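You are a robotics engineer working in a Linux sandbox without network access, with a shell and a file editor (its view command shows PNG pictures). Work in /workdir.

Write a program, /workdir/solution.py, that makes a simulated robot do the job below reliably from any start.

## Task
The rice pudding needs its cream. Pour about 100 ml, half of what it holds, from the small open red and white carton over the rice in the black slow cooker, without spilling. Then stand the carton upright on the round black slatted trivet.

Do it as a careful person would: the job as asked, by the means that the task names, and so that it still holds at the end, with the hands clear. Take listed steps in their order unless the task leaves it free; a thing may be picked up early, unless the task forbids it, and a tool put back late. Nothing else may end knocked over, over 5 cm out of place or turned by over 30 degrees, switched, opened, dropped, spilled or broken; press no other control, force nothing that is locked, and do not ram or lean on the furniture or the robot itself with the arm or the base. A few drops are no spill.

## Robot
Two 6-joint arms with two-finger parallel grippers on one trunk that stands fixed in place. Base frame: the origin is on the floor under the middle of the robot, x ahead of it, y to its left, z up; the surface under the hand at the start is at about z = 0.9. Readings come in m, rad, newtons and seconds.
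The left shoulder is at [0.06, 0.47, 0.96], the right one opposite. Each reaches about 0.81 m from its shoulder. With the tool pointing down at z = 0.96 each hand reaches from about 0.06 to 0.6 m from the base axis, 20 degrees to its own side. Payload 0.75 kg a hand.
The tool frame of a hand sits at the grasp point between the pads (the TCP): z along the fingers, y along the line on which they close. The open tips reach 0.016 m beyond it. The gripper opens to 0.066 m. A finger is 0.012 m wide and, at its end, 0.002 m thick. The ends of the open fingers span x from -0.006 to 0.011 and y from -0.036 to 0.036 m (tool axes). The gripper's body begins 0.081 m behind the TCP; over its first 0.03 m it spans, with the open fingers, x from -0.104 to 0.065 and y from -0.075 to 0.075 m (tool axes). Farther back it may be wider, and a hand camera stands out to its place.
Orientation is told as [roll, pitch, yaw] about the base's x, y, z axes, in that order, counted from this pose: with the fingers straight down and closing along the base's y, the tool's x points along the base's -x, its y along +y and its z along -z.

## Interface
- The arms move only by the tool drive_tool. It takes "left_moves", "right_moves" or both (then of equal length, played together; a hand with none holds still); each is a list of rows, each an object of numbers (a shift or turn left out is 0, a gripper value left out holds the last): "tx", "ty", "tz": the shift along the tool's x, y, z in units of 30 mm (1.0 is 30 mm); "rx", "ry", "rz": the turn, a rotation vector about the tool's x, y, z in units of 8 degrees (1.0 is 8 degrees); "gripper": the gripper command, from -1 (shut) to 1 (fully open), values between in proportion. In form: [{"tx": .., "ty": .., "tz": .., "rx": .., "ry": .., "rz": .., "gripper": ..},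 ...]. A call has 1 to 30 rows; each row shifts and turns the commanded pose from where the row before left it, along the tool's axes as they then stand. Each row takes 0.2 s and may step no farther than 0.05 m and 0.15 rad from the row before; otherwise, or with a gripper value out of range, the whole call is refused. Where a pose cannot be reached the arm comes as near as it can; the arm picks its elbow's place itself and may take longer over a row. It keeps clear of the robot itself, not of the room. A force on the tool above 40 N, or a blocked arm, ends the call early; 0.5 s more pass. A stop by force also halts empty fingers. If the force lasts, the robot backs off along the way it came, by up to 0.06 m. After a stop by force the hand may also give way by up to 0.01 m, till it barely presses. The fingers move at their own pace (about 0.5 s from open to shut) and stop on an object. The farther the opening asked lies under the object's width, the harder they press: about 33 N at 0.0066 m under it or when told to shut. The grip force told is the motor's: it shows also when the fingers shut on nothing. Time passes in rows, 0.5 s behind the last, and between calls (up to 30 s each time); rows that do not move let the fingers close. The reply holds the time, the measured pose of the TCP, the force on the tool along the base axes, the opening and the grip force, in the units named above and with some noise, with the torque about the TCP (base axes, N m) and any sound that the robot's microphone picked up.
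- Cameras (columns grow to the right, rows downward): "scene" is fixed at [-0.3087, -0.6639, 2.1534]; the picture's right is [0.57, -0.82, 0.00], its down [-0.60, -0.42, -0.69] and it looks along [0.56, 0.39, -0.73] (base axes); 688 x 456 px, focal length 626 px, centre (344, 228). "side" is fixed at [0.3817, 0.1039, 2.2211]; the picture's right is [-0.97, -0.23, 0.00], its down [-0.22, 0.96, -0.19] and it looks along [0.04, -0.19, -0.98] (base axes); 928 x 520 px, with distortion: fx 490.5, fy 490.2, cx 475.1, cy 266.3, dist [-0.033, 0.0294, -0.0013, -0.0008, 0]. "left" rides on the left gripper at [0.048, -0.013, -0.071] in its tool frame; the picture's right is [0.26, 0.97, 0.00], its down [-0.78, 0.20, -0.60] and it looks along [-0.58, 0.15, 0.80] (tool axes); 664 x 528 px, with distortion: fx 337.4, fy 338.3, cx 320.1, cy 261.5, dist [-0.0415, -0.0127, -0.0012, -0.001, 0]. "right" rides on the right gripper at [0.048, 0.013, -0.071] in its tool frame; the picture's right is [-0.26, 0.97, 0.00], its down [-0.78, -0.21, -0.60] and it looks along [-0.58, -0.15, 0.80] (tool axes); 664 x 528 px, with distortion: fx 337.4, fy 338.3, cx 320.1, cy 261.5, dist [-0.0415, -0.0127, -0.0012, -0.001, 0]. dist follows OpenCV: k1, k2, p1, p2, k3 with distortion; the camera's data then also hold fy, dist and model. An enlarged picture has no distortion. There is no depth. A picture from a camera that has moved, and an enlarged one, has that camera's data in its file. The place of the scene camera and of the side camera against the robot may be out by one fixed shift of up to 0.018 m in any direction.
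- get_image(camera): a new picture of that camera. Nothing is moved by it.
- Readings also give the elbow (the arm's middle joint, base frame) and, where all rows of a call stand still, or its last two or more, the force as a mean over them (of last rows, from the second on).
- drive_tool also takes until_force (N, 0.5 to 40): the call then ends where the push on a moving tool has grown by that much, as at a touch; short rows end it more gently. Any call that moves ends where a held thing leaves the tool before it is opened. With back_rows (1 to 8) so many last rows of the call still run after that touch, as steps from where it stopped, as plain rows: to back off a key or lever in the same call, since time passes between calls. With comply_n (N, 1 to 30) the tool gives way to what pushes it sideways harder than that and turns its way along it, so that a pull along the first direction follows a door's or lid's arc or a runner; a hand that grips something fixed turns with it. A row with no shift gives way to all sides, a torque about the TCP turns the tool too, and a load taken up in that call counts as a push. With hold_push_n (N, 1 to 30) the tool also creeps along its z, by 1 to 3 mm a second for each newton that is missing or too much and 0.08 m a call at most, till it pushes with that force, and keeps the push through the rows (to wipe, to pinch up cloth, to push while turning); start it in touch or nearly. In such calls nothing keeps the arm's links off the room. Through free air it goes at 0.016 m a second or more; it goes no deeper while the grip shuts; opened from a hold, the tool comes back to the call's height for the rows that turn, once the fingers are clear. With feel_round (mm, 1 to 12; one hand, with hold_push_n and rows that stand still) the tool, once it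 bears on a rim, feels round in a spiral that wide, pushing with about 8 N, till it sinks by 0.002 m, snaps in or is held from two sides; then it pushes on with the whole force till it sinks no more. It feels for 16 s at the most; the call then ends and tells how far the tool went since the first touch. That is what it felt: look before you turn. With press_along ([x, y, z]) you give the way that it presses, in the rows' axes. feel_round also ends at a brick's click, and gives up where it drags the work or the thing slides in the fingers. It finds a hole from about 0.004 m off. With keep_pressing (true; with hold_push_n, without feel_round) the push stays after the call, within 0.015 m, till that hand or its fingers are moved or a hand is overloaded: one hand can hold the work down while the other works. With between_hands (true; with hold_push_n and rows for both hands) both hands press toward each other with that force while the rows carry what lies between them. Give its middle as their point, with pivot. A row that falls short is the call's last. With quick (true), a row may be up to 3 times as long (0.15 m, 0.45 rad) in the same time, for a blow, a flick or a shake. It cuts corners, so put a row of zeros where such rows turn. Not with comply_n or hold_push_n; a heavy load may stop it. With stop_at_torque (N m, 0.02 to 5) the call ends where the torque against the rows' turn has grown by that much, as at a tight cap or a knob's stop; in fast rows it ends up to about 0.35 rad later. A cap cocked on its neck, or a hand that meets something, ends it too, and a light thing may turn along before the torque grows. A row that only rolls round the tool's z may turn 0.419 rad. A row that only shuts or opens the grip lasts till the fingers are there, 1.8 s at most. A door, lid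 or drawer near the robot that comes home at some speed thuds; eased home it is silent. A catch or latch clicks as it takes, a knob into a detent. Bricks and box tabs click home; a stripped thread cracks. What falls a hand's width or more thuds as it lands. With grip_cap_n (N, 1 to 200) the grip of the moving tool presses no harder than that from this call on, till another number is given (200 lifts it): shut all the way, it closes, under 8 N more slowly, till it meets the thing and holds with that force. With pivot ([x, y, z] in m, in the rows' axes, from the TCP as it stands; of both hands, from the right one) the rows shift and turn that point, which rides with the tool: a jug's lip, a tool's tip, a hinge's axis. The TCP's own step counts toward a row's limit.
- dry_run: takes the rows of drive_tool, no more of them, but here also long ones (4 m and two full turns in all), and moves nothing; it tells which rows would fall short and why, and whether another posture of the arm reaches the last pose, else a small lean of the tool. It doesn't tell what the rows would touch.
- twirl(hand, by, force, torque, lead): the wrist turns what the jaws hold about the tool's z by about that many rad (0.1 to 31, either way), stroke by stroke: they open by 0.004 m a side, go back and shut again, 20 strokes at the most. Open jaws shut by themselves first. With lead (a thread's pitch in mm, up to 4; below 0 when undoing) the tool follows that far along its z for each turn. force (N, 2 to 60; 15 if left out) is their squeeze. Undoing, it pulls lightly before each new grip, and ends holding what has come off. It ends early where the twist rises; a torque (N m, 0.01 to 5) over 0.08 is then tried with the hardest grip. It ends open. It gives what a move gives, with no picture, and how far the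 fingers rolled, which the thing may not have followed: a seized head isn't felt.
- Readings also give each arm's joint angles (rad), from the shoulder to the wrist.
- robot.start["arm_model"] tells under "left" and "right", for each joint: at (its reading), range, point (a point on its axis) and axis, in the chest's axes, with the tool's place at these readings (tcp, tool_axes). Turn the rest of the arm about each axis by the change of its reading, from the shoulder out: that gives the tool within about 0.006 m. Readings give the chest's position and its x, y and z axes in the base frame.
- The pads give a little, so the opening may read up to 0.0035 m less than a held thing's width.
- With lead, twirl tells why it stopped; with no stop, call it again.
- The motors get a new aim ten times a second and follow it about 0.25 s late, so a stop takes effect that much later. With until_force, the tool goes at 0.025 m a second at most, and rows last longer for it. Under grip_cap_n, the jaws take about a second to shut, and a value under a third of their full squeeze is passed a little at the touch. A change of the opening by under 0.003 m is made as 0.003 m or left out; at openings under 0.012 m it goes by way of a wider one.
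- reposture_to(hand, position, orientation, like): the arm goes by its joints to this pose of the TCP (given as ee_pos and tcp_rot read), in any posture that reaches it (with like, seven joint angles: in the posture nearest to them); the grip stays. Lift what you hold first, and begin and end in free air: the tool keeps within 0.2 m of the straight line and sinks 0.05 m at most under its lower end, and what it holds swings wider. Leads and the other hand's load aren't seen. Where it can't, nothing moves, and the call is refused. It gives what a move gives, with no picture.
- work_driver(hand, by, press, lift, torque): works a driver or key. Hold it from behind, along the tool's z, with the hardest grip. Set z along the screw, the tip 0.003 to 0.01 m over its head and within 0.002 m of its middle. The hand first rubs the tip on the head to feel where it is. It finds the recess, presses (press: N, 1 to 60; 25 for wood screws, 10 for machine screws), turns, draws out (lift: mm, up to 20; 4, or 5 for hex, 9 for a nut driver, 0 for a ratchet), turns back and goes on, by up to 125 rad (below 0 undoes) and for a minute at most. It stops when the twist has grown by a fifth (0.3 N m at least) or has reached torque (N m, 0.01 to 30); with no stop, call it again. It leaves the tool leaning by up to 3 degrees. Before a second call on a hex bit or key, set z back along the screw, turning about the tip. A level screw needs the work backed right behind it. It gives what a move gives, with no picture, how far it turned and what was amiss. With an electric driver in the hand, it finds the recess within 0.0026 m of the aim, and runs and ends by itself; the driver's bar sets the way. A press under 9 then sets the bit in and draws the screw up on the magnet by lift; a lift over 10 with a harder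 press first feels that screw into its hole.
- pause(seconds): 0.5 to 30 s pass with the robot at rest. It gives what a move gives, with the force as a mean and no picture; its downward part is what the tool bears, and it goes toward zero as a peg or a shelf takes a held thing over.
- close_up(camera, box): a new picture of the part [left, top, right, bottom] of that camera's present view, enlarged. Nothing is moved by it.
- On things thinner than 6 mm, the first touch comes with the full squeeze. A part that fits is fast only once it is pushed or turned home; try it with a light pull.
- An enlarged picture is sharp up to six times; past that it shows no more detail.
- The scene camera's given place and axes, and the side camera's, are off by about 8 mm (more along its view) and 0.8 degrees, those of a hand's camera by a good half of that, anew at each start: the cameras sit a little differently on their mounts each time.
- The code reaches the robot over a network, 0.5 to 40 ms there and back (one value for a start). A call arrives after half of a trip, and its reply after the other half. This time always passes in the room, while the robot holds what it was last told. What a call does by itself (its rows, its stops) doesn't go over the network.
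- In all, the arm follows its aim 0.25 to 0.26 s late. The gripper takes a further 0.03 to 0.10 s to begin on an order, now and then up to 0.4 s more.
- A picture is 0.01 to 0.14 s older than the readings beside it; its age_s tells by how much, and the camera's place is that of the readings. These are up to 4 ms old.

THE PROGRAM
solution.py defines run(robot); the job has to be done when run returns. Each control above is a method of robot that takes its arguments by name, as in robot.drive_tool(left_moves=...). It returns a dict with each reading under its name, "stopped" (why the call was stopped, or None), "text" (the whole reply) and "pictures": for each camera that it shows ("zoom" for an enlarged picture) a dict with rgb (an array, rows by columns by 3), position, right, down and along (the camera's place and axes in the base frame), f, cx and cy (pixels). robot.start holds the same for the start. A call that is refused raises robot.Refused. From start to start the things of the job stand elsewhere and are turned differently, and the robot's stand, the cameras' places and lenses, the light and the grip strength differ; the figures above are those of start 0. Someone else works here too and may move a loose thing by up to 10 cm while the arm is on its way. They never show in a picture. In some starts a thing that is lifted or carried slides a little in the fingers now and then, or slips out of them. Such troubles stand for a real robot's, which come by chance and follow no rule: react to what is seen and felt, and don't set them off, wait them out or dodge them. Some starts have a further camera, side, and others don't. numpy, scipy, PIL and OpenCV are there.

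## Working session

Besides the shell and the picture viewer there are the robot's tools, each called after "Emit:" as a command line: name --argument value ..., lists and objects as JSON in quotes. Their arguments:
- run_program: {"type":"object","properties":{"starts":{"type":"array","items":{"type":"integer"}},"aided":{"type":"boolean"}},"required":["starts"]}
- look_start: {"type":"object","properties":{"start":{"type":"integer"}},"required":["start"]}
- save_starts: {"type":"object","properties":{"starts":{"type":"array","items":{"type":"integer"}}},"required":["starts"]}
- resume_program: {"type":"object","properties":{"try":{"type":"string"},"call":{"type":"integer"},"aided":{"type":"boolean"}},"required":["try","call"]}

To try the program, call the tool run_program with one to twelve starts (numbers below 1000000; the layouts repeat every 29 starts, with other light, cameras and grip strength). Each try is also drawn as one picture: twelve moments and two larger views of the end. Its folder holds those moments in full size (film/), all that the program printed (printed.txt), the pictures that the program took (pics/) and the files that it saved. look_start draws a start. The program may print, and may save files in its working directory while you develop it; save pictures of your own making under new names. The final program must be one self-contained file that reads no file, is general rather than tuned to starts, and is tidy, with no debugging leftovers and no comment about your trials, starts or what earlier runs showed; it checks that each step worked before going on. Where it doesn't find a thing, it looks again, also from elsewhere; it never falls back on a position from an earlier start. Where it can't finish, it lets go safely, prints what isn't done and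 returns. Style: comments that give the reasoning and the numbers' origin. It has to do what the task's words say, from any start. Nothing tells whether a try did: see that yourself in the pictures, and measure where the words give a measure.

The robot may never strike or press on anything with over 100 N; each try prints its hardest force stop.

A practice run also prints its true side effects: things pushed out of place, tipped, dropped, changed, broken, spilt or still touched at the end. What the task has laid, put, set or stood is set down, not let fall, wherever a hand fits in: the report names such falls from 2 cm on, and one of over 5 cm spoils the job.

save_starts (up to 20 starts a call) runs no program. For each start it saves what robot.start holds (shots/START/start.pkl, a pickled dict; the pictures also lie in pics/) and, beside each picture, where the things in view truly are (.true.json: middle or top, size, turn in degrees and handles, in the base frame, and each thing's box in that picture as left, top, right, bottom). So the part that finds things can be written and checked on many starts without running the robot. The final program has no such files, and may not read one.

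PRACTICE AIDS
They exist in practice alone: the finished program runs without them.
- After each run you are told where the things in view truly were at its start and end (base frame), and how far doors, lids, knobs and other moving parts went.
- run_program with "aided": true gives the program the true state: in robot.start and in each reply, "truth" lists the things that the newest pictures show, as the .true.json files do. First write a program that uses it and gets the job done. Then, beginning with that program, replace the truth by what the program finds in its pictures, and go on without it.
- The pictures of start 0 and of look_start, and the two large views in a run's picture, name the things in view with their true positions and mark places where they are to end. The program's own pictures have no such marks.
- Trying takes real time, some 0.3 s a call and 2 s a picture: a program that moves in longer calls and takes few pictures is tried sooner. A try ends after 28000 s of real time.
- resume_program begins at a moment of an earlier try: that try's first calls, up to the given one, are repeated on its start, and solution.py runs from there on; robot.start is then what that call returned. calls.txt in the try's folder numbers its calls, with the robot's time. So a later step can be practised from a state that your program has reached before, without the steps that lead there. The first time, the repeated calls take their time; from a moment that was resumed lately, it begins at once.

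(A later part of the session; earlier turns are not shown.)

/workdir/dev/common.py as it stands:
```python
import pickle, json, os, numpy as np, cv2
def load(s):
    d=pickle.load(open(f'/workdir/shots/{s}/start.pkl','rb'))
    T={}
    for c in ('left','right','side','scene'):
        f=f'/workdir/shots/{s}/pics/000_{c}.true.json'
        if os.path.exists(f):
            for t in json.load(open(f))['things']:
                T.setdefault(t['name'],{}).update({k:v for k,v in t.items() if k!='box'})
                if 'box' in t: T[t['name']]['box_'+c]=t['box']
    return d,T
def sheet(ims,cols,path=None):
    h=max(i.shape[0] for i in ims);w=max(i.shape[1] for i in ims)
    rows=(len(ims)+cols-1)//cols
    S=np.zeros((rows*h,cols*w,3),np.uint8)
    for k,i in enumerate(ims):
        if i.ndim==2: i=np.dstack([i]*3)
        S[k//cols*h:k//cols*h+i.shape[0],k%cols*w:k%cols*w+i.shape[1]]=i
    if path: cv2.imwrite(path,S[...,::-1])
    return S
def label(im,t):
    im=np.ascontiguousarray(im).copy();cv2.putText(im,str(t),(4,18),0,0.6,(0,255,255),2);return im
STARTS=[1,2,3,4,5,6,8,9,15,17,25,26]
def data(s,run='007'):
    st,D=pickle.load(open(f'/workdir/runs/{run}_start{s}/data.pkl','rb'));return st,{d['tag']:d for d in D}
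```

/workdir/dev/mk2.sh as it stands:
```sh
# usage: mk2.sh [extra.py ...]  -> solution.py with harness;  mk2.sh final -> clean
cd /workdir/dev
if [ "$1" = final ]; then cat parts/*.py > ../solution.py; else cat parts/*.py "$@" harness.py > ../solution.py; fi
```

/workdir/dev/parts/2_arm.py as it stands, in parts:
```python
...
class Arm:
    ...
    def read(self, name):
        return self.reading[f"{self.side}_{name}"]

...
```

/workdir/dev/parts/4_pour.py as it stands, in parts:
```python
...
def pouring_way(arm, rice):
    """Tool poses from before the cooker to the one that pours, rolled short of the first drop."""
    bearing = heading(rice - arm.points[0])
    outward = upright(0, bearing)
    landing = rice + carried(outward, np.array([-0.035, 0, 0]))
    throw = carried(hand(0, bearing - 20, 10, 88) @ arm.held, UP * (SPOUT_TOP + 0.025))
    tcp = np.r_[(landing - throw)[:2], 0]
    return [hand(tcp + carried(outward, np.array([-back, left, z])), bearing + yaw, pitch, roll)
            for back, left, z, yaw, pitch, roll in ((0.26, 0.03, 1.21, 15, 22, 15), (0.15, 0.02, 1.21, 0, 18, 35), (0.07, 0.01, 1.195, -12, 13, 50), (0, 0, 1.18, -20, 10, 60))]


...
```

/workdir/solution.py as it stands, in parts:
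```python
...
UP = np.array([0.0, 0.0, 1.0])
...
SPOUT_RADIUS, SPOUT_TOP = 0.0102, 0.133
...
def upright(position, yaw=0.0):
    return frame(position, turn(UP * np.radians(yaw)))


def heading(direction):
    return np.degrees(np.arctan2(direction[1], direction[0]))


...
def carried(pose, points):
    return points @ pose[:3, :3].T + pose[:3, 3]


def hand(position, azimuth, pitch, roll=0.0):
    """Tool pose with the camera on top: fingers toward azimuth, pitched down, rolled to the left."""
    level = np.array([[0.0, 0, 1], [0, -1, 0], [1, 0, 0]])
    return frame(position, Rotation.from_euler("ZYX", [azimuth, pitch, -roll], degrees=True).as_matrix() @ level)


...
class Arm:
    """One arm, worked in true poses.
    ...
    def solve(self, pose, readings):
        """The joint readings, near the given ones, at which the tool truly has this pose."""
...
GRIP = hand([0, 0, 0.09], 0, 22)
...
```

```bash
cd /workdir/dev; sh mk2.sh; cat > pw.py <<'E'
import sys;sys.path.insert(0,'/workdir')
from common import *
from solution import *
import solution as S
S.Arm.note_fingers=lambda *a:0
for n in (0,1,2,3,4,5,6,7,8):
    st,T=load(n);print(n,T['stoneware crock']['centre'],T['heavy cream carton']['centre'],st['chest position'],st['arm_model']['right']['point'][0])
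class R:pass
print(st['arm_model']['right']['range'])
held=np.linalg.inv(GRIP)
for n in (0,):
  st,T=load(n);R.start=st;a=Arm(R,'right')
  for cy in(-.3,-.45):
    rice=np.array([.76,cy-.025,.945]);b=heading(rice-a.points[0]);print('bearing',b)
    for yaw in(10,0,-10,-20,-30):
      for pitch in(10,15,22):
        land=rice+carried(upright(0,b),np.array([-.03,0,0]))
        throw=carried(hand(0,b+yaw,pitch,88)@held,UP*(SPOUT_TOP+.025))
        tcp=np.r_[(land-throw)[:2],1.18]
        out=[]
        for roll in(60,100):
          try:q=a.solve(hand(tcp,b+yaw,pitch,roll),np.array([0,.5,1.,0.2,0,1.8]));out.append(q.round(2))
          except Trouble:out.append(None)
        print(yaw,pitch,tcp.round(3),*out)
E
python3 pw.py
```

```text
0 [0.75, -0.35, 1.008] [0.39, -0.05, 0.966] [-0.0, -0.0, 0.9602] [0.06, -0.47, -0.048]
1 [0.75, -0.3, 1.008] [0.39, 0.0, 0.966] [0.0, 0.0, 0.9598] [0.06, -0.47, -0.048]
2 [0.75, -0.45, 1.008] [0.39, -0.15, 0.966] [0.0001, 0.0001, 0.9599] [0.06, -0.47, -0.048]
3 [0.75, -0.35, 1.008] [0.39, -0.05, 0.966] [-0.0001, 0.0001, 0.9599] [0.06, -0.47, -0.0481]
4 [0.75, -0.35, 1.008] [0.39, -0.05, 0.966] [-0.0001, -0.0001, 0.96] [0.06, -0.47, -0.0481]
5 [0.75, -0.35, 1.008] [0.39, -0.05, 0.966] [-0.0001, 0.0, 0.96] [0.06, -0.47, -0.048]
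6 [0.75, -0.4, 1.008] [0.39, -0.1, 0.966] [-0.0001, -0.0, 0.9599] [0.06, -0.47, -0.0481]
7 [0.75, -0.4, 1.008] [0.39, -0.1, 0.966] [-0.0, -0.0, 0.9601] [0.06, -0.47, -0.0481]
8 [0.75, -0.35, 1.008] [0.39, -0.05, 0.966] [0.0, 0.0, 0.96] [0.06, -0.47, -0.0481]
[[-3.05433, 3.05433], [-1.81514, 1.22173], [0.0, 0.0], [0.03491, 3.10669], [-3.05433, 3.05433], [-1.8326, 2.19911], [-3.05433, 3.05433]]
bearing 11.702901480221362
10 10 [ 0.777 -0.38   1.18 ] [0.03 0.72 0.63 0.73 0.53 1.38] [0.03 0.72 0.63 0.73 0.53 0.68]
10 15 [ 0.776 -0.381  1.18 ] [0.03 0.8  0.42 0.53 0.7  1.58] [0.03 0.8  0.42 0.53 0.7  0.88]
10 22 [ 0.775 -0.381  1.18 ] None None
0 10 [ 0.768 -0.388  1.18 ] [0.08 0.61 0.83 0.37 0.34 1.72] [0.08 0.61 0.83 0.37 0.34 1.02]
0 15 [ 0.767 -0.388  1.18 ] [0.08 0.64 0.7  0.25 0.5  1.84] [0.08 0.64 0.7  0.25 0.5  1.15]
0 22 [ 0.766 -0.388  1.18 ] [0.08 0.77 0.39 0.16 0.81 1.94] [0.08 0.77 0.39 0.16 0.81 1.24]
-10 10 [ 0.757 -0.393  1.18 ] [ 0.14  0.55  0.93 -0.38  0.29  2.48] [ 0.14  0.55  0.93 -0.38  0.29  1.78]
-10 15 [ 0.757 -0.393  1.18 ] [ 0.14  0.58  0.82 -0.25  0.45  2.34] [ 0.14  0.58  0.82 -0.24  0.45  1.64]
-10 22 [ 0.755 -0.393  1.18 ] [ 0.14  0.65  0.6  -0.15  0.71  2.25] [ 0.14  0.65  0.6  -0.15  0.71  1.55]
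-20 10 [ 0.746 -0.397  1.18 ] [ 0.2   0.53  0.96  2.21 -0.43 -0.11] [ 0.2   0.53  0.96 -0.93  0.43  2.34]
-20 15 [ 0.745 -0.397  1.18 ] [ 0.2   0.55  0.86 -0.69  0.54  2.8 ] [ 0.2   0.55  0.86 -0.69  0.54  2.1 ]
-20 22 [ 0.744 -0.397  1.18 ] [ 0.2   0.62  0.66 -0.47  0.75  2.58] [ 0.2   0.62  0.66 -0.47  0.75  1.88]
-30 10 [ 0.734 -0.399  1.18 ] [ 0.27  0.55  0.93  2.01 -0.64  0.11] [ 0.27  0.55  0.93  2.01 -0.64 -0.59]
-30 15 [ 0.734 -0.398  1.18 ] [ 0.26  0.57  0.83  2.21 -0.72 -0.09] [ 0.26  0.57  0.83 -0.93  0.72  2.36]
-30 22 [ 0.732 -0.398  1.18 ] [ 0.26  0.64  0.63 -0.71  0.89  2.83] [ 0.26  0.64  0.63 -0.71  0.89  2.13]
bearing -0.40924860803494373
10 10 [ 0.765 -0.533  1.18 ] [-0.19  0.62  0.8   0.83  0.48  1.26] [-0.19  0.62  0.8   0.83  0.48  0.56]
10 15 [ 0.764 -0.533  1.18 ] [-0.18  0.66  0.67  0.62  0.61  1.47] [-0.18  0.66  0.67  0.62  0.61  0.77]
10 22 [ 0.763 -0.533  1.18 ] [-0.18  0.82  0.28  0.41  0.91  1.7 ] [-0.18  0.83  0.28  0.41  0.91  1.  ]
0 10 [ 0.754 -0.538  1.18 ] [-0.13  0.53  0.95  0.45  0.29  1.64] [-0.13  0.53  0.95  0.45  0.29  0.94]
0 15 [ 0.754 -0.538  1.18 ] [-0.13  0.56  0.85  0.29  0.44  1.8 ] [-0.13  0.56  0.85  0.29  0.44  1.1 ]
0 22 [ 0.752 -0.538  1.18 ] [-0.13  0.63  0.65  0.18  0.69  1.91] [-0.13  0.63  0.65  0.18  0.69  1.21]
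-10 10 [ 0.743 -0.541  1.18 ] [-0.07  0.48  1.04 -0.44  0.25  2.54] [-0.07  0.48  1.04 -0.44  0.25  1.84]
-10 15 [ 0.742 -0.541  1.18 ] [-0.07  0.5   0.95 -0.27  0.4   2.37] [-0.07  0.5   0.95 -0.27  0.4   1.67]
-10 22 [ 0.741 -0.541  1.18 ] [-0.08  0.56  0.78 -0.17  0.63  2.27] [-0.08  0.56  0.78 -0.17  0.63  1.57]
-20 10 [ 0.731 -0.542  1.18 ] [-0.01  0.46  1.07  2.13 -0.41 -0.02] [-0.01  0.46  1.07 -1.01  0.41  2.43]
-20 15 [ 0.731 -0.542  1.18 ] [-0.01  0.48  0.98  2.4  -0.51 -0.28] [-0.01  0.48  0.98 -0.74  0.51  2.16]
-20 22 [ 0.729 -0.542  1.18 ] [-0.01  0.53  0.82 -0.51  0.69  2.63] [-0.01  0.53  0.82 -0.51  0.69  1.93]
-30 10 [ 0.719 -0.542  1.18 ] [ 0.06  0.48  1.04  1.95 -0.63  0.18] [ 0.06  0.48  1.04 -1.19  0.63  2.63]
-30 15 [ 0.719 -0.541  1.18 ] [ 0.05  0.5   0.95  2.16 -0.69 -0.02] [ 0.05  0.5   0.95 -0.98  0.69  2.42]
-30 22 [ 0.718 -0.541  1.18 ] [ 0.05  0.55  0.79  2.39 -0.84 -0.25] [ 0.05  0.55  0.79 -0.75  0.84  2.19]
```

```bash
cd /workdir/dev; python3 - <<'E'
p='parts/4_pour.py';s=open(p).read()
s=s.replace("[-0.035, 0, 0]","[-0.04, 0, 0]").replace("bearing - 20, 10, 88","bearing - 10, 10, 88")
s=s.replace("(0.15, 0.02, 1.21, 0, 18, 35), (0.07, 0.01, 1.195, -12, 13, 50), (0, 0, 1.18, -20, 10, 60)","(0.14, 0.02, 1.21, 2, 18, 40), (0.07, 0.01, 1.195, -6, 13, 55), (0, 0, 1.18, -10, 10, 60)")
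open(p,'w').write(s)
E
sh mk2.sh; time python3 fake2.py 1; time python3 fake2.py $(seq 0 28)
```

```text
r 29 [ 0.53  -0.462  1.24 ] [-0.13 -0.08  1.34  0.42  1.04  2.38] elb 1.34 {}
r 3 [ 0.577 -0.405  1.24 ] [-0.    0.1   1.12  0.38  1.06  2.43] elb 1.12 {}
r 13 [ 0.312 -0.184  1.24 ] [ 0.63 -0.36  1.61  0.49  1.08  2.3 ] elb 1.13 {}
r 4 [ 0.39 -0.16  1.16] [0.43 0.02 1.47 0.84 1.29 1.91] elb 1.47 {}
r 8 [ 0.39 -0.1   1.06] [0.51 0.14 1.82 1.36 0.98 1.35] elb 1.5 {}
r 5 [ 0.39  -0.058  1.01 ] [0.6  0.28 1.81 1.48 0.87 1.21] elb 1.81 {'carton': 15}
r 10 [ 0.39 -0.    0.99] [0.71 0.41 1.67 1.53 0.78 1.22] elb 1.67 {'counter': 24, 'carton': 8}
r 7 [ 0.39 -0.    1.03] [0.71 0.35 1.62 1.42 0.79 1.38] elb 1.62 {'counter': 26}
r 24 [ 0.487 -0.419  1.21 ] [-0.12 -0.31  1.81  0.88  0.73  1.91] elb 1.41 {}
r 24 [ 0.747 -0.395  1.18 ] [ 0.14  0.5   1.   -0.42  0.27  2.52] elb 1.0 {'rim': 24, 'jug': 32}
r 7 [ 0.747 -0.395  1.18 ] [ 0.14  0.5   1.   -0.42  0.27  2.34] elb 1.0 {'rim': 25, 'jug': 39}
r 3 [ 0.747 -0.395  1.18 ] [ 0.14  0.5   1.   -0.42  0.27  2.3 ] elb 1.0 {'rim': 27}
r 3 [ 0.747 -0.395  1.18 ] [ 0.14  0.5   1.   -0.42  0.27  2.27] elb 1.0 {'rim': 27}
r 3 [ 0.747 -0.395  1.18 ] [ 0.14  0.5   1.   -0.42  0.27  2.23] elb 1.0 {'rim': 28}
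r 3 [ 0.747 -0.395  1.18 ] [ 0.14  0.5   1.   -0.42  0.27  2.19] elb 1.0 {'rim': 28}
r 3 [ 0.747 -0.395  1.18 ] [ 0.14  0.5   1.   -0.42  0.27  2.15] elb 1.0 {'rim': 30}
r 3 [ 0.747 -0.395  1.18 ] [ 0.14  0.5   1.   -0.42  0.27  2.12] elb 1.0 {'rim': 31, 'jug': 40}
r 3 [ 0.747 -0.395  1.18 ] [ 0.14  0.5   1.   -0.42  0.27  2.08] elb 1.0 {'rim': 32, 'jug': 39}
r 3 [ 0.747 -0.395  1.18 ] [ 0.14  0.5   1.   -0.42  0.27  2.04] elb 1.0 {'rim': 33, 'jug': 39}
r 3 [ 0.747 -0.395  1.18 ] [ 0.14  0.5   1.   -0.42  0.27  2.  ] elb 1.0 {'rim': 34, 'jug': 39}
r 3 [ 0.747 -0.395  1.18 ] [ 0.14  0.5   1.   -0.42  0.27  1.96] elb 1.0 {'rim': 35, 'jug': 39}
r 3 [ 0.747 -0.395  1.18 ] [ 0.14  0.5   1.   -0.42  0.27  1.92] elb 1.0 {'rim': 33, 'jug': 39}
r 3 [ 0.747 -0.395  1.18 ] [ 0.14  0.5   1.   -0.42  0.27  1.89] elb 1.0 {'rim': 32}
r 23 [ 0.747 -0.395  1.18 ] [ 0.14  0.5   1.   -0.42  0.27  2.49] elb 1.0 {'rim': 26, 'jug': 39}
r 24 [ 0.487 -0.419  1.225] [-0.12 -0.31  1.76  0.84  0.77  1.96] elb 1.01 {'rim': 26}
r 24 [ 0.36 -0.    1.03] [0.86 0.2  1.84 1.69 0.42 1.26] elb 1.71 {}
r 4 [ 0.36 -0.    1.01] [0.86 0.23 1.87 1.82 0.43 1.11] elb 1.85 {}
r 3 [ 0.36  -0.     0.996] [0.86 0.26 1.89 1.91 0.44 1.02] elb 1.88 {'counter': 30}
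r 5 [ 0.36  -0.     0.986] [0.86 0.28 1.9  1.97 0.45 0.95] elb 1.89 {'counter': 20}
r 8 [ 0.345 -0.056  1.006] [0.78 0.1  2.09 1.89 0.51 1.  ] elb 1.91 {'counter': 21, 'lid': 35, 'carton': 9}
r 8 [ 0.319 -0.155  1.156] [ 0.64 -0.29  1.81  0.65  0.94  2.27] elb 1.81 {'lid': 38, 'carton': 18}
r 8 [ 0.4  -0.13  1.23] [0.45 0.09 1.25 0.97 1.31 1.74] elb 1.25 {}
l 38 [0.22  0.143 1.2  ] [ 1.36 -0.45  1.81 -0.54  0.99 -2.2 ] elb 1.59 {}
l 5 [0.205 0.041 1.156] [ 1.59  0.1   1.38 -0.88  1.43 -1.79] elb 1.38 {}
l 8 [0.263 0.026 1.056] [ 1.51  0.2   1.75 -1.31  1.15 -1.31] elb 1.41 {}
l 5 [0.304 0.015 1.006] [ 1.41  0.32  1.76 -1.4   1.03 -1.19] elb 1.75 {'counter': 40, 'carton': 15}
l 10 [0.36  0.    0.986] [ 1.29  0.43  1.66 -1.46  0.93 -1.2 ] elb 1.66 {'counter': 20, 'carton': 8}
l 7 [0.36  0.    1.026] [ 1.29  0.37  1.61 -1.38  0.94 -1.34] elb 1.61 {'counter': 22}
l 3 [0.36  0.    1.048] [ 1.29  0.34  1.57 -1.33  0.96 -1.42] elb 1.57 {}
l 23 [0.337 0.274 1.043] [ 1.13 -0.35  2.42 -1.41  1.02 -1.2 ] elb 1.58 {'handle': 27}
l 3 [0.337 0.274 1.028] [ 1.13 -0.32  2.45 -1.45  1.01 -1.13] elb 2.43 {'handle': 36}
l 3 [0.337 0.274 1.014] [ 1.13 -0.28  2.48 -1.48  1.   -1.06] elb 2.46 {'handle': 35}
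l 5 [0.337 0.274 1.004] [ 1.13 -0.26  2.5  -1.51  1.   -1.  ] elb 2.48 {'counter': 38, 'handle': 36}
l 8 [0.279 0.274 1.024] [ 1.4  -0.37  2.51 -1.32  1.23 -1.08] elb 2.5 {'counter': 39, 'carton': 9}
l 8 [0.177 0.274 1.174] [ 1.77 -0.52  1.93 -0.92  1.83 -1.57] elb 1.93 {'carton': 18}
1 yc 0.0 elbow [1.   1.38] {'counter': 20, 'rim': 24, 'jug': 32, 'handle': 27, 'lid': 35, 'carton': 8}
0 yc -0.05 elbow [1.06 1.38] {'counter': 20, 'rim': 24, 'jug': 32, 'handle': 27, 'carton': 8}
1 yc 0.0 elbow [1.   1.38] {'counter': 20, 'rim': 24, 'jug': 32, 'handle': 27, 'lid': 35, 'carton': 8}
2 yc -0.15 elbow [1.11 1.38] {'counter': 20, 'rim': 24, 'jug': 35, 'handle': 16, 'carton': 8}
3 yc -0.05 elbow [1.06 1.36] {'counter': 20, 'rim': 24, 'jug': 32, 'handle': 25, 'carton': 8}
4 yc -0.05 elbow [1.06 1.38] {'counter': 20, 'rim': 24, 'jug': 32, 'handle': 7, 'carton': 8}
5 yc -0.05 elbow [1.06 1.16] {'counter': 20, 'rim': 24, 'jug': 32, 'lid': 38, 'carton': 8}
6 yc -0.1 elbow [1.1  0.91] {'counter': 20, 'rim': 24, 'jug': 33, 'carton': 8}
7 yc -0.1 elbow [1.1  1.38] {'counter': 20, 'rim': 24, 'jug': 33, 'handle': 35, 'carton': 8}
8 yc -0.05 elbow [1.06 1.38] {'counter': 20, 'rim': 24, 'jug': 32, 'handle': 30, 'carton': 8}
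9 yc 0.0 elbow [1.   1.38] {'counter': 20, 'rim': 24, 'jug': 32, 'lid': 35, 'carton': 8}
10 yc -0.05 elbow [1.06 1.28] {'counter': 20, 'rim': 24, 'jug': 32, 'carton': 8}
11 yc 0.0 elbow [1.   1.38] {'counter': 20, 'rim': 24, 'jug': 32, 'handle': 26, 'lid': 35, 'carton': 8}
12 yc -0.15 elbow [1.11 1.33] {'counter': 20, 'rim': 24, 'jug': 35, 'handle': 28, 'carton': 8}
13 yc -0.05 elbow [1.06 0.95] {'counter': 20, 'rim': 24, 'jug': 32, 'lid': 26, 'carton': 8}
14 yc -0.05 elbow [1.06 1.39] {'counter': 20, 'rim': 24, 'jug': 32, 'handle': 23, 'carton': 8}
15 yc -0.05 elbow [1.07 1.38] {'counter': 20, 'rim': 24, 'jug': 32, 'handle': 32, 'carton': 8}
16 yc -0.05 elbow [1.07 1.38] {'counter': 20, 'rim': 24, 'jug': 32, 'carton': 8}
17 yc -0.05 elbow [1.06 1.14] {'counter': 20, 'rim': 24, 'jug': 32, 'lid': 36, 'carton': 8}
18 yc -0.05 elbow [1.07 1.37] {'counter': 20, 'rim': 24, 'jug': 32, 'handle': 21, 'carton': 8}
19 yc -0.1 elbow [1.1  1.25] {'counter': 20, 'rim': 24, 'jug': 33, 'handle': 32, 'carton': 8}
20 yc -0.15 elbow [1.11 1.28] {'counter': 20, 'rim': 24, 'jug': 34, 'handle': 24, 'carton': 8}
21 yc -0.05 elbow [1.07 1.38] {'counter': 20, 'rim': 24, 'jug': 32, 'handle': 28, 'carton': 8}
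22 yc -0.05 elbow [1.07 1.38] {'counter': 20, 'rim': 24, 'jug': 32, 'handle': 32, 'carton': 8}
23 yc -0.05 elbow [1.07 1.12] {'counter': 20, 'rim': 24, 'jug': 32, 'lid': 35, 'carton': 8}
24 yc -0.05 elbow [1.06 1.38] {'counter': 20, 'rim': 24, 'jug': 32, 'handle': 26, 'carton': 8}
25 yc -0.05 elbow [1.06 0.97] {'counter': 20, 'rim': 24, 'jug': 32, 'lid': 27, 'carton': 8}
26 yc -0.1 elbow [1.1  1.38] {'counter': 20, 'rim': 24, 'jug': 33, 'handle': 1, 'carton': 8}
27 yc -0.05 elbow [1.06 1.2 ] {'counter': 20, 'rim': 24, 'jug': 32, 'handle': 37, 'lid': 40, 'carton': 8}
28 yc -0.1 elbow [1.1  1.38] {'counter': 20, 'rim': 24, 'jug': 33, 'handle': 13, 'carton': 8}
real	0m1.920s
user	0m2.049s
sys	0m0.048s

real	0m43.677s
user	0m43.692s
sys	0m0.111s
```

```bash
cd /workdir/dev; python3 fake2.py 26 | tail -16;  python3 fake2.py 4 | tail -9; python3 - <<'E'
from common import *
for n in (26,4,28,2):
    st,T=load(n);print(n,{k:(v['centre'],v.get('size'),v.get('turn')) for k,v in T.items() if 'trivet' in k or 'strain' in k or 'sieve' in k})
print(load(26)[1].keys())
E
```

```text
r 8 [ 0.319 -0.155  1.156] [ 0.64 -0.29  1.81  0.65  0.94  2.27] elb 1.81 {'carton': 18}
r 8 [ 0.4  -0.13  1.23] [0.45 0.09 1.25 0.97 1.31 1.74] elb 1.25 {}
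l 38 [0.22  0.143 1.2  ] [ 1.36 -0.45  1.81 -0.54  0.99 -2.2 ] elb 1.59 {}
l 5 [0.205 0.041 1.156] [ 1.59  0.1   1.38 -0.88  1.43 -1.79] elb 1.38 {}
l 8 [0.263 0.026 1.056] [ 1.51  0.2   1.75 -1.31  1.15 -1.31] elb 1.41 {}
l 5 [0.304 0.015 1.006] [ 1.41  0.32  1.76 -1.4   1.03 -1.19] elb 1.75 {'counter': 40, 'carton': 15}
l 10 [0.36  0.    0.986] [ 1.29  0.43  1.66 -1.46  0.93 -1.2 ] elb 1.66 {'counter': 20, 'carton': 8}
l 7 [0.36  0.    1.026] [ 1.29  0.37  1.61 -1.38  0.94 -1.34] elb 1.61 {'counter': 22}
l 3 [0.36  0.    1.048] [ 1.29  0.34  1.57 -1.33  0.96 -1.41] elb 1.57 {}
l 19 [0.375 0.228 1.043] [ 1.08 -0.15  2.24 -1.44  0.97 -1.19] elb 1.58 {'handle': 1}
l 3 [0.375 0.228 1.028] [ 1.08 -0.12  2.27 -1.48  0.96 -1.13] elb 2.25 {}
l 3 [0.375 0.228 1.014] [ 1.08 -0.09  2.29 -1.51  0.96 -1.06] elb 2.27 {}
l 5 [0.375 0.228 1.004] [ 1.08 -0.07  2.3  -1.54  0.96 -1.01] elb 2.29 {'counter': 38}
l 8 [0.317 0.228 1.024] [ 1.28 -0.18  2.35 -1.39  1.13 -1.08] elb 2.31 {'counter': 39, 'carton': 9}
l 8 [0.215 0.228 1.174] [ 1.58 -0.38  1.83 -0.91  1.65 -1.66] elb 1.83 {'carton': 18}
26 yc -0.1 elbow [1.1  1.38] {'counter': 20, 'rim': 24, 'jug': 33, 'handle': 1, 'carton': 8}
l 7 [0.36  0.    1.026] [ 1.29  0.37  1.61 -1.38  0.94 -1.34] elb 1.61 {'counter': 22}
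l 3 [0.36  0.    1.048] [ 1.29  0.34  1.57 -1.33  0.96 -1.41] elb 1.57 {}
l 24 [0.362 0.287 1.043] [ 1.   -0.35  2.42 -1.46  0.9  -1.22] elb 1.58 {'handle': 7}
l 3 [0.362 0.287 1.028] [ 1.   -0.31  2.45 -1.51  0.9  -1.14] elb 2.43 {}
l 3 [0.362 0.287 1.014] [ 1.   -0.28  2.48 -1.56  0.9  -1.06] elb 2.46 {}
l 5 [0.362 0.287 1.004] [ 1.   -0.25  2.5  -1.59  0.9  -1.01] elb 2.48 {'counter': 38}
l 8 [0.304 0.287 1.024] [ 1.26 -0.4   2.53 -1.39  1.11 -1.11] elb 2.5 {'counter': 39, 'carton': 9}
l 8 [0.202 0.287 1.174] [ 1.65 -0.57  1.97 -0.92  1.74 -1.66] elb 1.97 {'carton': 18}
4 yc -0.05 elbow [1.06 1.38] {'counter': 20, 'rim': 24, 'jug': 32, 'handle': 7, 'carton': 8}
26 {'trivet': ([0.395, 0.228, 0.909], [0.18, 0.18, 0.018], None)}
4 {'trivet': ([0.382, 0.287, 0.909], [0.18, 0.18, 0.018], None)}
28 {'trivet': ([0.371, 0.19, 0.909], [0.18, 0.18, 0.018], None)}
2 {'trivet': ([0.353, 0.181, 0.909], [0.18, 0.18, 0.018], None)}
dict_keys(['heavy cream carton', 'stoneware crock', 'trivet', 'lid', 'measuring cup', 'slow cooker dial', 'stoneware jug', 'cinnamon sugar jar', 'sponge', 'top drawer', 'wooden spoon', 'spoon'])
```

Emit:
run_program --starts '[1,6,9]' --aided true

```text
start 1: the program ran to its end; ended at 156 s after 101 calls; force stops 0; side effects: none; picture: runs/008_start1/film.png
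truly, at the start (base frame, m): heavy cream carton middle [0.39, 0.0, 0.966], turned -90.0 degrees; stoneware crock middle [0.75, -0.3, 1.008], turned -90.0 degrees; trivet middle [0.357, 0.274, 0.909], turned -115.0 degrees; stoneware jug middle [0.62, -0.506, 0.993], turned 94.0 degrees; lid middle [0.33, -0.2, 0.905], turned -90.0 degrees; measuring cup middle [0.62, 0.59, 0.926], turned -15.0 degrees; slow cooker dial middle [0.603, -0.3, 0.943], turned to 0.0 degrees (shut 0.0, open 180.0); spoon middle [0.61, 0.47, 0.909], turned 10.0 degrees; top drawer middle [0.495, 0.525, 0.778], slid to 0.0 (shut 0.0, open 0.465)
truly, at the end (base frame, m): heavy cream carton middle [0.341, 0.274, 0.984], turned -91.0 degrees; stoneware crock middle [0.75, -0.3, 1.008], turned -90.0 degrees; trivet middle [0.357, 0.274, 0.909], turned -115.0 degrees; cinnamon sugar jar middle [0.594, -0.18, 0.981], turned -90.0 degrees; lid middle [0.33, -0.2, 0.905], turned -90.0 degrees; salt shaker middle [0.566, -0.044, 0.935], turned -90.0 degrees; mesh strainer middle [0.57, 0.109, 1.018], turned -38.0 degrees; wooden spoon middle [0.703, -0.24, 1.042], turned -5.0 degrees; slow cooker dial middle [0.603, -0.3, 0.943], turned to 0.0 degrees (shut 0.0, open 180.0); mixing bowl middle [0.611, 0.076, 0.974], turned -90.0 degrees; cork stopper middle [0.747, -0.011, 0.974], turned -60.0 degrees
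truly, parts that move: slow cooker dial turns from 0 (shut) to 180 (open) degrees: 0 at the start, 0 to 0 on the way, 0 at the end; top drawer slides from 0 (shut) to 465 (open) mm: 0 at the start, 0 to 0 on the way, 0 at the end; clear jar wire bail turns from 0 (shut) to 104 (open) degrees: 104 at the start, 104 to 104 on the way, 104 at the end

start 6: the program ran to its end; ended at 156 s after 101 calls; force stops 0; side effects: none; picture: runs/008_start6/film.png
truly, at the start (base frame, m): heavy cream carton middle [0.39, -0.1, 0.966], turned -90.0 degrees; stoneware crock middle [0.75, -0.4, 1.008], turned -90.0 degrees; trivet middle [0.334, 0.098, 0.909], turned 170.0 degrees; lid middle [0.33, -0.3, 0.905], turned -90.0 degrees; measuring cup middle [0.62, 0.49, 0.926], turned -15.0 degrees; slow cooker dial middle [0.603, -0.4, 0.943], turned to 0.0 degrees (shut 0.0, open 180.0); stoneware jug middle [0.62, -0.606, 0.993], turned 94.0 degrees; cinnamon sugar jar middle [0.594, -0.28, 0.981], turned -90.0 degrees; top drawer middle [0.495, 0.425, 0.778], slid to 0.0 (shut 0.0, open 0.465); sponge middle [0.6, 0.66, 0.916]; spoon middle [0.61, 0.37, 0.909], turned 10.0 degrees; wooden spoon middle [0.702, -0.34, 1.042], turned -5.0 degrees
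truly, at the end (base frame, m): heavy cream carton middle [0.302, 0.097, 0.981], turned -89.0 degrees; stoneware crock middle [0.75, -0.4, 1.008], turned -90.0 degrees; trivet middle [0.333, 0.098, 0.909], turned 170.0 degrees; mesh strainer middle [0.57, 0.009, 1.018], turned -38.0 degrees; salt shaker middle [0.566, -0.144, 0.935], turned -90.0 degrees; mixing bowl middle [0.611, -0.024, 0.974], turned -90.0 degrees; cinnamon sugar jar middle [0.594, -0.28, 0.981], turned -90.0 degrees; lid middle [0.33, -0.3, 0.905], turned -90.0 degrees; wooden spoon middle [0.703, -0.34, 1.042], turned -5.0 degrees; cork stopper middle [0.747, -0.111, 0.974], turned -60.0 degrees; slow cooker dial middle [0.603, -0.4, 0.943], turned to 0.0 degrees (shut 0.0, open 180.0)
truly, parts that move: slow cooker dial turns from 0 (shut) to 180 (open) degrees: 0 at the start, 0 to 0 on the way, 0 at the end; top drawer slides from 0 (shut) to 465 (open) mm: 0 at the start, 0 to 0 on the way, 0 at the end; clear jar wire bail turns from 0 (shut) to 104 (open) degrees: 104 at the start, 104 to 104 on the way, 104 at the end

start 9: the program ran to its end; ended at 157 s after 101 calls; force stops 0; side effects: none; picture: runs/008_start9/film.png
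truly, at the start (base frame, m): heavy cream carton middle [0.39, 0.0, 0.966], turned -90.0 degrees; stoneware crock middle [0.75, -0.3, 1.008], turned -90.0 degrees; trivet middle [0.341, 0.255, 0.909], turned -104.0 degrees; stoneware jug middle [0.62, -0.506, 0.993], turned 94.0 degrees; lid middle [0.33, -0.2, 0.905], turned -90.0 degrees; measuring cup middle [0.62, 0.59, 0.926], turned -15.0 degrees; slow cooker dial middle [0.603, -0.3, 0.943], turned to 0.0 degrees (shut 0.0, open 180.0); spoon middle [0.61, 0.47, 0.909], turned 10.0 degrees; top drawer middle [0.495, 0.525, 0.778], slid to 0.0 (shut 0.0, open 0.465)
truly, at the end (base frame, m): heavy cream carton middle [0.322, 0.256, 0.984], turned -90.0 degrees; stoneware crock middle [0.75, -0.3, 1.008], turned -90.0 degrees; trivet middle [0.341, 0.255, 0.909], turned -104.0 degrees; lid middle [0.33, -0.2, 0.905], turned -90.0 degrees; cinnamon sugar jar middle [0.594, -0.18, 0.981], turned -90.0 degrees; salt shaker middle [0.566, -0.044, 0.935], turned -90.0 degrees; mesh strainer middle [0.57, 0.109, 1.018], turned -38.0 degrees; wooden spoon middle [0.703, -0.24, 1.042], turned -5.0 degrees; mixing bowl middle [0.611, 0.076, 0.974], turned -90.0 degrees; slow cooker dial middle [0.603, -0.3, 0.943], turned to 0.0 degrees (shut 0.0, open 180.0)
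truly, parts that move: slow cooker dial turns from 0 (shut) to 180 (open) degrees: 0 at the start, 0 to 0 on the way, 0 at the end; top drawer slides from 0 (shut) to 465 (open) mm: 0 at the start, 0 to 0 on the way, 0 at the end; clear jar wire bail turns from 0 (shut) to 104 (open) degrees: 104 at the start, 104 to 104 on the way, 104 at the end
```

```bash
cd /workdir/runs; cat 008_start6/log.txt | cut -c1-190
```

```text
  1 t   7.6 r n29 goal [ 0.53  -0.462  1.24 ] err [-3.  0. -0.] [0.  0.2 0. ] q [-0.13 -0.08  1.34  0.42  1.04  2.38] F 18 w 0.066 0.1
       find_rice [ 0.776 -0.42   0.945]
  3 t   9.8 r n 3 goal [ 0.584 -0.475  1.24 ] err [-1.  1. -0.] [-0.1  0.   0.4] q [-0.13  0.11  1.1   0.38  1.06  2.43] F 22 w 0.066 0.1
       find_rice [ 0.772 -0.418  0.945]
  6 t  14.9 r n14 goal [ 0.306 -0.254  1.24 ] err [ 5.  2. -4.] [-0.6  0.3 -0.3] q [ 0.42 -0.52  1.72  0.55  1.16  2.23] F 15 w 0.066 0.1
  8    sight q0.65 (array([ 0.3949, -0.1048,  0.9003]), np.float64(-1.7), np.float64(0.1)) off [ 0.   0.5  0.8 -1.3  0.2 -0.8] cam [-5.4  3.7  1.4]
  9 t  19.8 r n 5 goal [ 0.39  -0.264  1.161] err [-1.  0. -1.] [-0.7 -0.2 -0.2] q [ 0.15 -0.11  1.59  0.92  1.47  1.75] F 16 w 0.066 0.0
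 10    sight q0.67 (array([ 0.388 , -0.1036,  0.8997]), np.float64(-0.4), np.float64(0.3)) off [-0.   0.2  0.9 -0.8  0.7 -1.3] cam [-5.4  3.7  1.4]
 11 t  23.0 r n 8 goal [ 0.387 -0.204  1.059] err [ 0. -2.  5.] [-0.4 -0.7 -0.1] q [0.24 0.01 1.98 1.33 1.19 1.26] F 7 w 0.066 0.1
 12    sight q0.67 (array([ 0.3837, -0.1019,  0.899 ]), np.float64(-179.7), np.float64(0.6)) off [ 0.   0.   0.9 -0.7  1.1 -1.5] cam [-5.4  3.7  1.4]
 13 t  25.7 r n 5 goal [ 0.384 -0.161  1.008] err [-0.  0. -1.] [ 0.  -0.2  0. ] q [0.36 0.13 2.02 1.45 1.06 1.1 ] F 6 w 0.066 0.0
 14    sight q0.60 (array([ 0.3812, -0.1022,  0.8987]), np.float64(-179.7), np.float64(0.4)) off [ 0.  -0.4  1.2 -0.8  1.1 -1.2] cam [-5.4  3.7  1.4]
 15 t  29.7 r n11 goal [ 0.381 -0.103  0.989] err [-2. -2. -5.] [-0.4  0.7  0.1] q [0.51 0.24 1.95 1.55 0.93 1.07] F 14 w 0.066 0.1
 17    hold q0.49 tcp [-0.4  1.1 84.1] pitch 21.7 side -1.7 tilt 1.3 foot [ 0.381 -0.103  0.9  ] ('TRUE', 1, array([-8., -4., -0.]))
 18 t  33.6 r n 7 goal [ 0.381 -0.103  1.029] err [  0.  -1. -28.] [-2.1  2.4 -0. ] q [0.51 0.17 1.89 1.46 0.94 1.23] F 13 w 0.0546 16.8
 19    hold q0.49 tcp [-0.3  1.1 82.7] pitch 22.0 side -1.7 tilt 1.8 foot [ 0.38  -0.105  0.918] ('TRUE', 2, array([-8., -4.,  0.]))
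       find_rice [ 0.75  -0.428  0.945]
 20 t  38.9 r n22 goal [ 0.467 -0.489  1.21 ] err [  1.   1. -13.] [0.9 1.8 0.7] q [-0.32 -0.37  1.85  0.93  0.77  1.88] F 11 w 0.0546 16.5
 21    hold q0.49 tcp [ 0.1  1.1 83.7] pitch 22.0 side -1.7 tilt 14.1 foot [ 0.476 -0.507  1.116] ('TRUE', 14, array([-9., -0., -3.]))
 22 t  44.5 r n24 goal [ 0.729 -0.503  1.18 ] err [  1.  -0. -16.] [ 0.9  2.  -0.2] q [-0.02  0.41  1.13 -0.44  0.19  2.57] F 24 w 0.0546 16.3
 23    hold q0.54 tcp [ 0.9  1.4 83.1] pitch 22.1 side -1.7 tilt 58.9 foot [ 0.746 -0.574  1.122] ('TRUE', 58, array([-9., -1., -2.]))
 24 t  46.6 r n 6 goal [ 0.729 -0.503  1.18 ] err [  2.  -1. -14.] [ 1.1  1.5 -0.6] q [-0.02  0.41  1.13 -0.44  0.19  2.43] F 5 w 0.0546 16.6
 25    hold q0.53 tcp [ 0.3  1.5 83.7] pitch 22.1 side -1.8 tilt 66.6 foot [ 0.748 -0.58   1.133] ('TRUE', 66, array([-9., -1., -3.]))
 26 t  48.0 r n 3 goal [ 0.729 -0.503  1.18 ] err [  2.   2. -16.] [ 1.3  2.  -0. ] q [-0.02  0.41  1.13 -0.44  0.19  2.39] F 19 w 0.0546 16.8
 27    hold q0.53 tcp [ 1.2  0.9 83.8] pitch 22.0 side -1.9 tilt 68.4 foot [ 0.749 -0.578  1.134] ('TRUE', 68, array([-10.,  -1.,  -2.]))
 28 t  49.3 r n 3 goal [ 0.729 -0.503  1.18 ] err [  2.   1. -14.] [ 0.9  1.6 -0.1] q [-0.02  0.41  1.13 -0.44  0.19  2.35] F 3 w 0.0546 17.1
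 29    hold q0.53 tcp [ 0.5  1.3 83.9] pitch 22.0 side -1.7 tilt 70.6 foot [ 0.75  -0.579  1.138] ('TRUE', 70, array([-9., -1., -3.]))
 30 t  50.7 r n 3 goal [ 0.729 -0.503  1.18 ] err [  2.   1. -15.] [ 1.1  1.8 -0.2] q [-0.02  0.41  1.13 -0.44  0.19  2.31] F 19 w 0.0546 16.2
 31    hold q0.53 tcp [ 0.4  1.3 84.3] pitch 21.9 side -1.8 tilt 72.5 foot [ 0.75 -0.58  1.14] ('TRUE', 72, array([-9., -1., -2.]))
 32 t  52.1 r n 3 goal [ 0.729 -0.503  1.18 ] err [  3.   2. -15.] [0.6 1.6 0.1] q [-0.02  0.41  1.13 -0.44  0.19  2.28] F 8 w 0.0546 15.9
 33    hold q0.52 tcp [ 0.8  1.4 83.9] pitch 22.0 side -1.6 tilt 74.8 foot [ 0.752 -0.58   1.144] ('TRUE', 74, array([-9., -1., -3.]))
 34 t  53.6 r n 3 goal [ 0.729 -0.503  1.18 ] err [  2.   0. -15.] [ 0.9  1.7 -0.1] q [-0.02  0.41  1.13 -0.44  0.19  2.24] F 11 w 0.0546 16.2
 35    hold q0.51 tcp [ 0.6  1.6 83.4] pitch 21.9 side -1.7 tilt 76.9 foot [ 0.752 -0.582  1.146] ('TRUE', 76, array([-9., -1., -3.]))
 36 t  55.1 r n 3 goal [ 0.729 -0.503  1.18 ] err [  2.   1. -16.] [0.8 1.8 0.1] q [-0.02  0.41  1.13 -0.44  0.19  2.2 ] F 8 w 0.0546 16.5
 37    hold q0.51 tcp [ 0.3  1.4 84.1] pitch 21.8 side -1.7 tilt 78.8 foot [ 0.752 -0.582  1.148] ('TRUE', 78, array([-9., -1., -3.]))
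 38 t  56.5 r n 3 goal [ 0.729 -0.503  1.18 ] err [  2.   0. -15.] [ 1.   1.7 -0.2] q [-0.02  0.41  1.13 -0.44  0.19  2.16] F 5 w 0.0546 16.3
 39    hold q0.50 tcp [ 0.3  1.5 84.2] pitch 21.9 side -1.6 tilt 80.6 foot [ 0.753 -0.583  1.151] ('TRUE', 80, array([-9., -1., -3.]))
 40 t  57.8 r n 3 goal [ 0.729 -0.503  1.18 ] err [  3.   0. -17.] [ 0.8  1.8 -0.1] q [-0.02  0.41  1.13 -0.44  0.19  2.12] F 12 w 0.0546 16.4
 41    hold q0.46 tcp [ 1.1  1.3 83.9] pitch 21.8 side -1.6 tilt 82.8 foot [ 0.754 -0.583  1.154] ('TRUE', 82, array([-9., -1., -3.]))
 42 t  59.2 r n 3 goal [ 0.729 -0.503  1.18 ] err [  3.   1. -17.] [1.2 1.9 0.1] q [-0.02  0.41  1.13 -0.44  0.19  2.09] F 12 w 0.0546 16.4
 43    hold q0.45 tcp [ 1.3  1.3 84. ] pitch 21.9 side -1.8 tilt 84.5 foot [ 0.755 -0.583  1.156] ('TRUE', 84, array([-9., -1., -3.]))
 44 t  60.5 r n 3 goal [ 0.729 -0.503  1.18 ] err [  3.   0. -15.] [ 1.   1.4 -0.1] q [-0.02  0.41  1.13 -0.44  0.19  2.05] F 3 w 0.0546 16.5
 45    hold q0.46 tcp [-0.   1.5 84.2] pitch 21.8 side -1.7 tilt 86.5 foot [ 0.755 -0.584  1.16 ] ('TRUE', 86, array([-9., -1., -3.]))
 46 t  62.0 r n 3 goal [ 0.729 -0.503  1.18 ] err [  3.  -0. -16.] [ 0.8  1.8 -0.2] q [-0.02  0.41  1.13 -0.44  0.19  2.01] F 10 w 0.0546 16.5
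 47    hold q0.45 tcp [ 0.4  1.5 84.1] pitch 21.9 side -1.8 tilt 88.8 foot [ 0.755 -0.584  1.162] ('TRUE', 88, array([-9., -1., -3.]))
 48 t  63.3 r n 3 goal [ 0.729 -0.503  1.18 ] err [  3.   1. -17.] [0.8 2.  0.1] q [-0.02  0.41  1.13 -0.44  0.19  1.97] F 23 w 0.0546 16.4
 49    hold q0.45 tcp [ 0.4  1.6 84. ] pitch 21.8 side -1.7 tilt 90.6 foot [ 0.757 -0.583  1.164] ('TRUE', 90, array([-9., -1., -3.]))
 51    hold q0.46 tcp [ 1.   1.1 84.1] pitch 21.8 side -1.9 tilt 90.8 foot [ 0.757 -0.583  1.166] ('TRUE', 90, array([-9., -1., -3.]))
 53    hold q0.45 tcp [ 0.1  1.5 84. ] pitch 21.9 side -1.9 tilt 90.8 foot [ 0.757 -0.583  1.166] ('TRUE', 90, array([-10.,  -1.,  -3.]))
 55    hold q0.46 tcp [ 1.5  1.  84. ] pitch 21.9 side -1.9 tilt 90.8 foot [ 0.757 -0.583  1.166] ('TRUE', 90, array([-9., -1., -3.]))
 57    hold q0.46 tcp [ 0.2  1.4 84.1] pitch 21.9 side -1.8 tilt 90.7 foot [ 0.758 -0.583  1.166] ('TRUE', 90, array([-9., -1., -3.]))
 58 t  83.7 r n23 goal [ 0.729 -0.503  1.18 ] err [  4.  -1. -16.] [ 0.4  1.7 -0.2] q [-0.02  0.41  1.13 -0.44  0.19  2.58] F 4 w 0.0543 15.9
 59 t  89.0 r n24 goal [ 0.467 -0.489  1.225] err [ 4. -3. -6.] [ 0.3  0.5 -0.2] q [-0.32 -0.36  1.79  0.89  0.8   1.94] F 16 w 0.0543 15.8
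 60    hold q0.47 tcp [ 0.1  1.1 83.7] pitch 22.1 side -1.6 tilt 15.1 foot [ 0.48  -0.512  1.139] ('TRUE', 14, array([-9.,  0., -3.]))
       find_trivet [0.342 0.123 0.918]
 62 t  95.2 r n24 goal [ 0.36  -0.058  1.024] err [ 1. -1.  3.] [-0.4 -0.9 -0.2] q [0.75 0.1  2.   1.75 0.51 1.2 ] F 5 w 0.0543 16.0
 63    hold q0.47 tcp [ 0.1  0.8 83. ] pitch 21.9 side -1.5 tilt 1.0 foot [ 0.362 -0.06   0.944] ('TRUE', 1, array([-8., -4.,  1.]))
 64 t  96.8 r n 4 goal [ 0.36  -0.058  1.003] err [ 2. -2.  3.] [-0.6 -1.  -0.5] q [0.75 0.14 2.03 1.87 0.52 1.06] F 5 w 0.0543 15.7
 65    hold q0.48 tcp [-0.8  0.9 83.6] pitch 21.9 side -1.4 tilt 1.0 foot [ 0.362 -0.059  0.923] ('TRUE', 1, array([-9., -4.,  0.]))
 66 t  98.2 r n 3 goal [ 0.361 -0.058  0.99 ] err [-1.  2.  2.] [-0.1 -0.4  0.3] q [0.74 0.16 2.05 1.94 0.54 0.98] F 6 w 0.0543 15.8
 67 t  99.7 r n 5 goal [ 0.361 -0.058  0.98 ] err [ 0. -0.  4.] [ 0.6 -0.2 -0.2] q [0.74 0.19 2.06 1.99 0.55 0.92] F 9 w 0.0543 15.5
 69 t 104.4 r n 9 goal [ 0.345 -0.113  1.01 ] err [  1.   1. -13.] [-0.6  1.4 -0.2] q [ 0.65 -0.01  2.21  1.84  0.61  1.01] F 16 w 0.066 0.1
 70 t 106.6 r n 8 goal [ 0.317 -0.213  1.159] err [ -2.   1. -14.] [-0.6  2.4  0.9] q [ 0.45 -0.39  1.88  0.76  1.05  2.13] F 9 w 0.066 0.1
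 71    sight q0.64 (array([ 0.3644, -0.0624,  0.9009]), np.float64(164.4), np.float64(0.1)) off [-0.1 -0.6  1.3 -0.9  1.1 -1.2] cam [-5.4  3.7  1.4]
 72 t 109.8 r n 8 goal [ 0.4  -0.13  1.23] err [-3. -2. -5.] [-0.5  1.   0.4] q [0.45 0.1  1.22 0.99 1.29 1.76] F 20 w 0.066 0.1
       find_trivet [0.331 0.092 0.918]
 75 t 118.7 l n38 goal [0.231 0.087 1.2  ] err [ 1.  1. -2.] [ 0.5 -0.1  0.6] q [ 1.33 -0.28  1.67 -0.5   0.93 -2.26] F 5 w 0.066 0.0
 77    sight q0.60 (array([ 0.3662, -0.0584,  0.9003]), np.float64(163.6), np.float64(0.2)) off [ 0.   0.4  0.5  1.7 -1.   2.3] cam [0.6 0.2 0.3]
 78 t 124.1 l n 6 goal [ 0.213 -0.014  1.161] err [-1. -0. -7.] [ 0.8 -0.3 -0.3] q [ 1.57  0.29  1.08 -0.89  1.48 -1.94] F 22 w 0.066 0.0
 79    sight q0.63 (array([ 0.3605, -0.0625,  0.9002]), np.float64(162.8), np.float64(0.2)) off [ 0.   0.3  0.5  2.5 -1.3  1.6] cam [0.6 0.3 0.3]
 80 t 129.5 l n 8 goal [ 0.265 -0.034  1.06 ] err [-1. -1. -2.] [ 0.5 -0.1  0.1] q [ 1.51  0.36  1.48 -1.32  1.16 -1.46] F 5 w 0.066 0.0
 81    sight q0.59 (array([ 0.361 , -0.0593,  0.8992]), np.float64(163.3), np.float64(0.1)) off [-0.   0.2  0.3  2.5 -0.7  1.8] cam [0.6 0.3 0.3]
 82 t 132.1 l n 5 goal [ 0.305 -0.043  1.009] err [1. 0. 0.] [-0.1 -0.3  0.3] q [ 1.42  0.46  1.5  -1.39  1.05 -1.35] F 6 w 0.066 0.1
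 83    sight q0.54 (array([ 0.3626, -0.0584,  0.8986]), np.float64(163.5), np.float64(0.2)) off [-0.   0.1  0.4  2.4 -0.5  1.9] cam [0.6 0.3 0.3]
 84 t 136.1 l n11 goal [ 0.363 -0.059  0.989] err [-1.  2. -4.] [0.6 0.2 0.1] q [ 1.31  0.58  1.37 -1.41  0.95 -1.4 ] F 19 w 0.066 0.0
 86    hold q0.56 tcp [ 0.6 -0.4 85.3] pitch 22.2 side -1.3 tilt 0.4 foot [ 0.363 -0.059  0.899] ('TRUE', 0, array([-7., -5., -2.]))
 87 t 140.0 l n 7 goal [ 0.363 -0.059  1.029] err [ -0.  -2. -32.] [ 3.3  0.9 -0.7] q [ 1.31  0.53  1.31 -1.33  0.98 -1.52] F 11 w 0.0543 16.1
 88    hold q0.54 tcp [ 0.9 -0.2 85.6] pitch 22.3 side -1.3 tilt 2.4 foot [ 0.362 -0.058  0.911] ('TRUE', 2, array([-6., -4., -1.]))
 89 t 141.3 l n 3 goal [ 0.362 -0.058  1.044] err [  2.  -2. -32.] [ 3.   1.1 -0.2] q [ 1.32  0.53  1.26 -1.3   1.02 -1.59] F 10 w 0.0543 16.2
 90 t 144.6 l n14 goal [0.308 0.097 1.036] err [  1.  -4. -12.] [ 1.9  0.4 -0.5] q [ 1.4   0.17  1.85 -1.33  1.27 -1.25] F 17 w 0.0543 15.9
 92    hold q0.54 tcp [ 1.4  0.6 86.2] pitch 22.3 side -1.1 tilt 2.2 foot [0.31  0.096 0.938] ('TRUE', 2, array([-4., -3., -1.]))
 93 t 146.0 l n 3 goal [0.308 0.096 1.022] err [ 1. -0. -2.] [0.3 0.4 0.3] q [ 1.4   0.19  1.87 -1.34  1.26 -1.2 ] F 7 w 0.0543 15.7
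 94    hold q0.55 tcp [ 1.1 -0.3 85.4] pitch 22.3 side -1.2 tilt 0.4 foot [0.31  0.096 0.935] ('TRUE', 0, array([-4., -3., -1.]))
 95 t 147.3 l n 3 goal [0.308 0.097 1.007] err [1. 1. 3.] [-0.1 -0.1  0. ] q [ 1.4   0.22  1.9  -1.36  1.24 -1.15] F 5 w 0.0543 15.9
 96 t 148.9 l n 5 goal [0.308 0.097 0.997] err [1. 0. 6.] [-0.1 -0.6 -0.2] q [ 1.4   0.23  1.91 -1.37  1.24 -1.12] F 9 w 0.0543 16.0
 98 t 152.5 l n 9 goal [0.252 0.096 1.027] err [  1.  -0. -15.] [ 2.2 -0.  -0.5] q [ 1.56  0.18  1.89 -1.29  1.39 -1.13] F 8 w 0.066 0.1
 99 t 154.7 l n 8 goal [0.148 0.096 1.176] err [-1. -4. -9.] [ 0.8 -1.1 -0.2] q [ 1.76  0.08  1.34 -0.98  1.82 -1.6 ] F 11 w 0.066 0.1
100    sight q0.62 (array([0.3013, 0.0961, 0.9184]), np.float64(-179.9), np.float64(7.4)) off [ 0.3  0.1  0.4  2.5 -0.6  1.9] cam [0.6 0.3 0.3]
```

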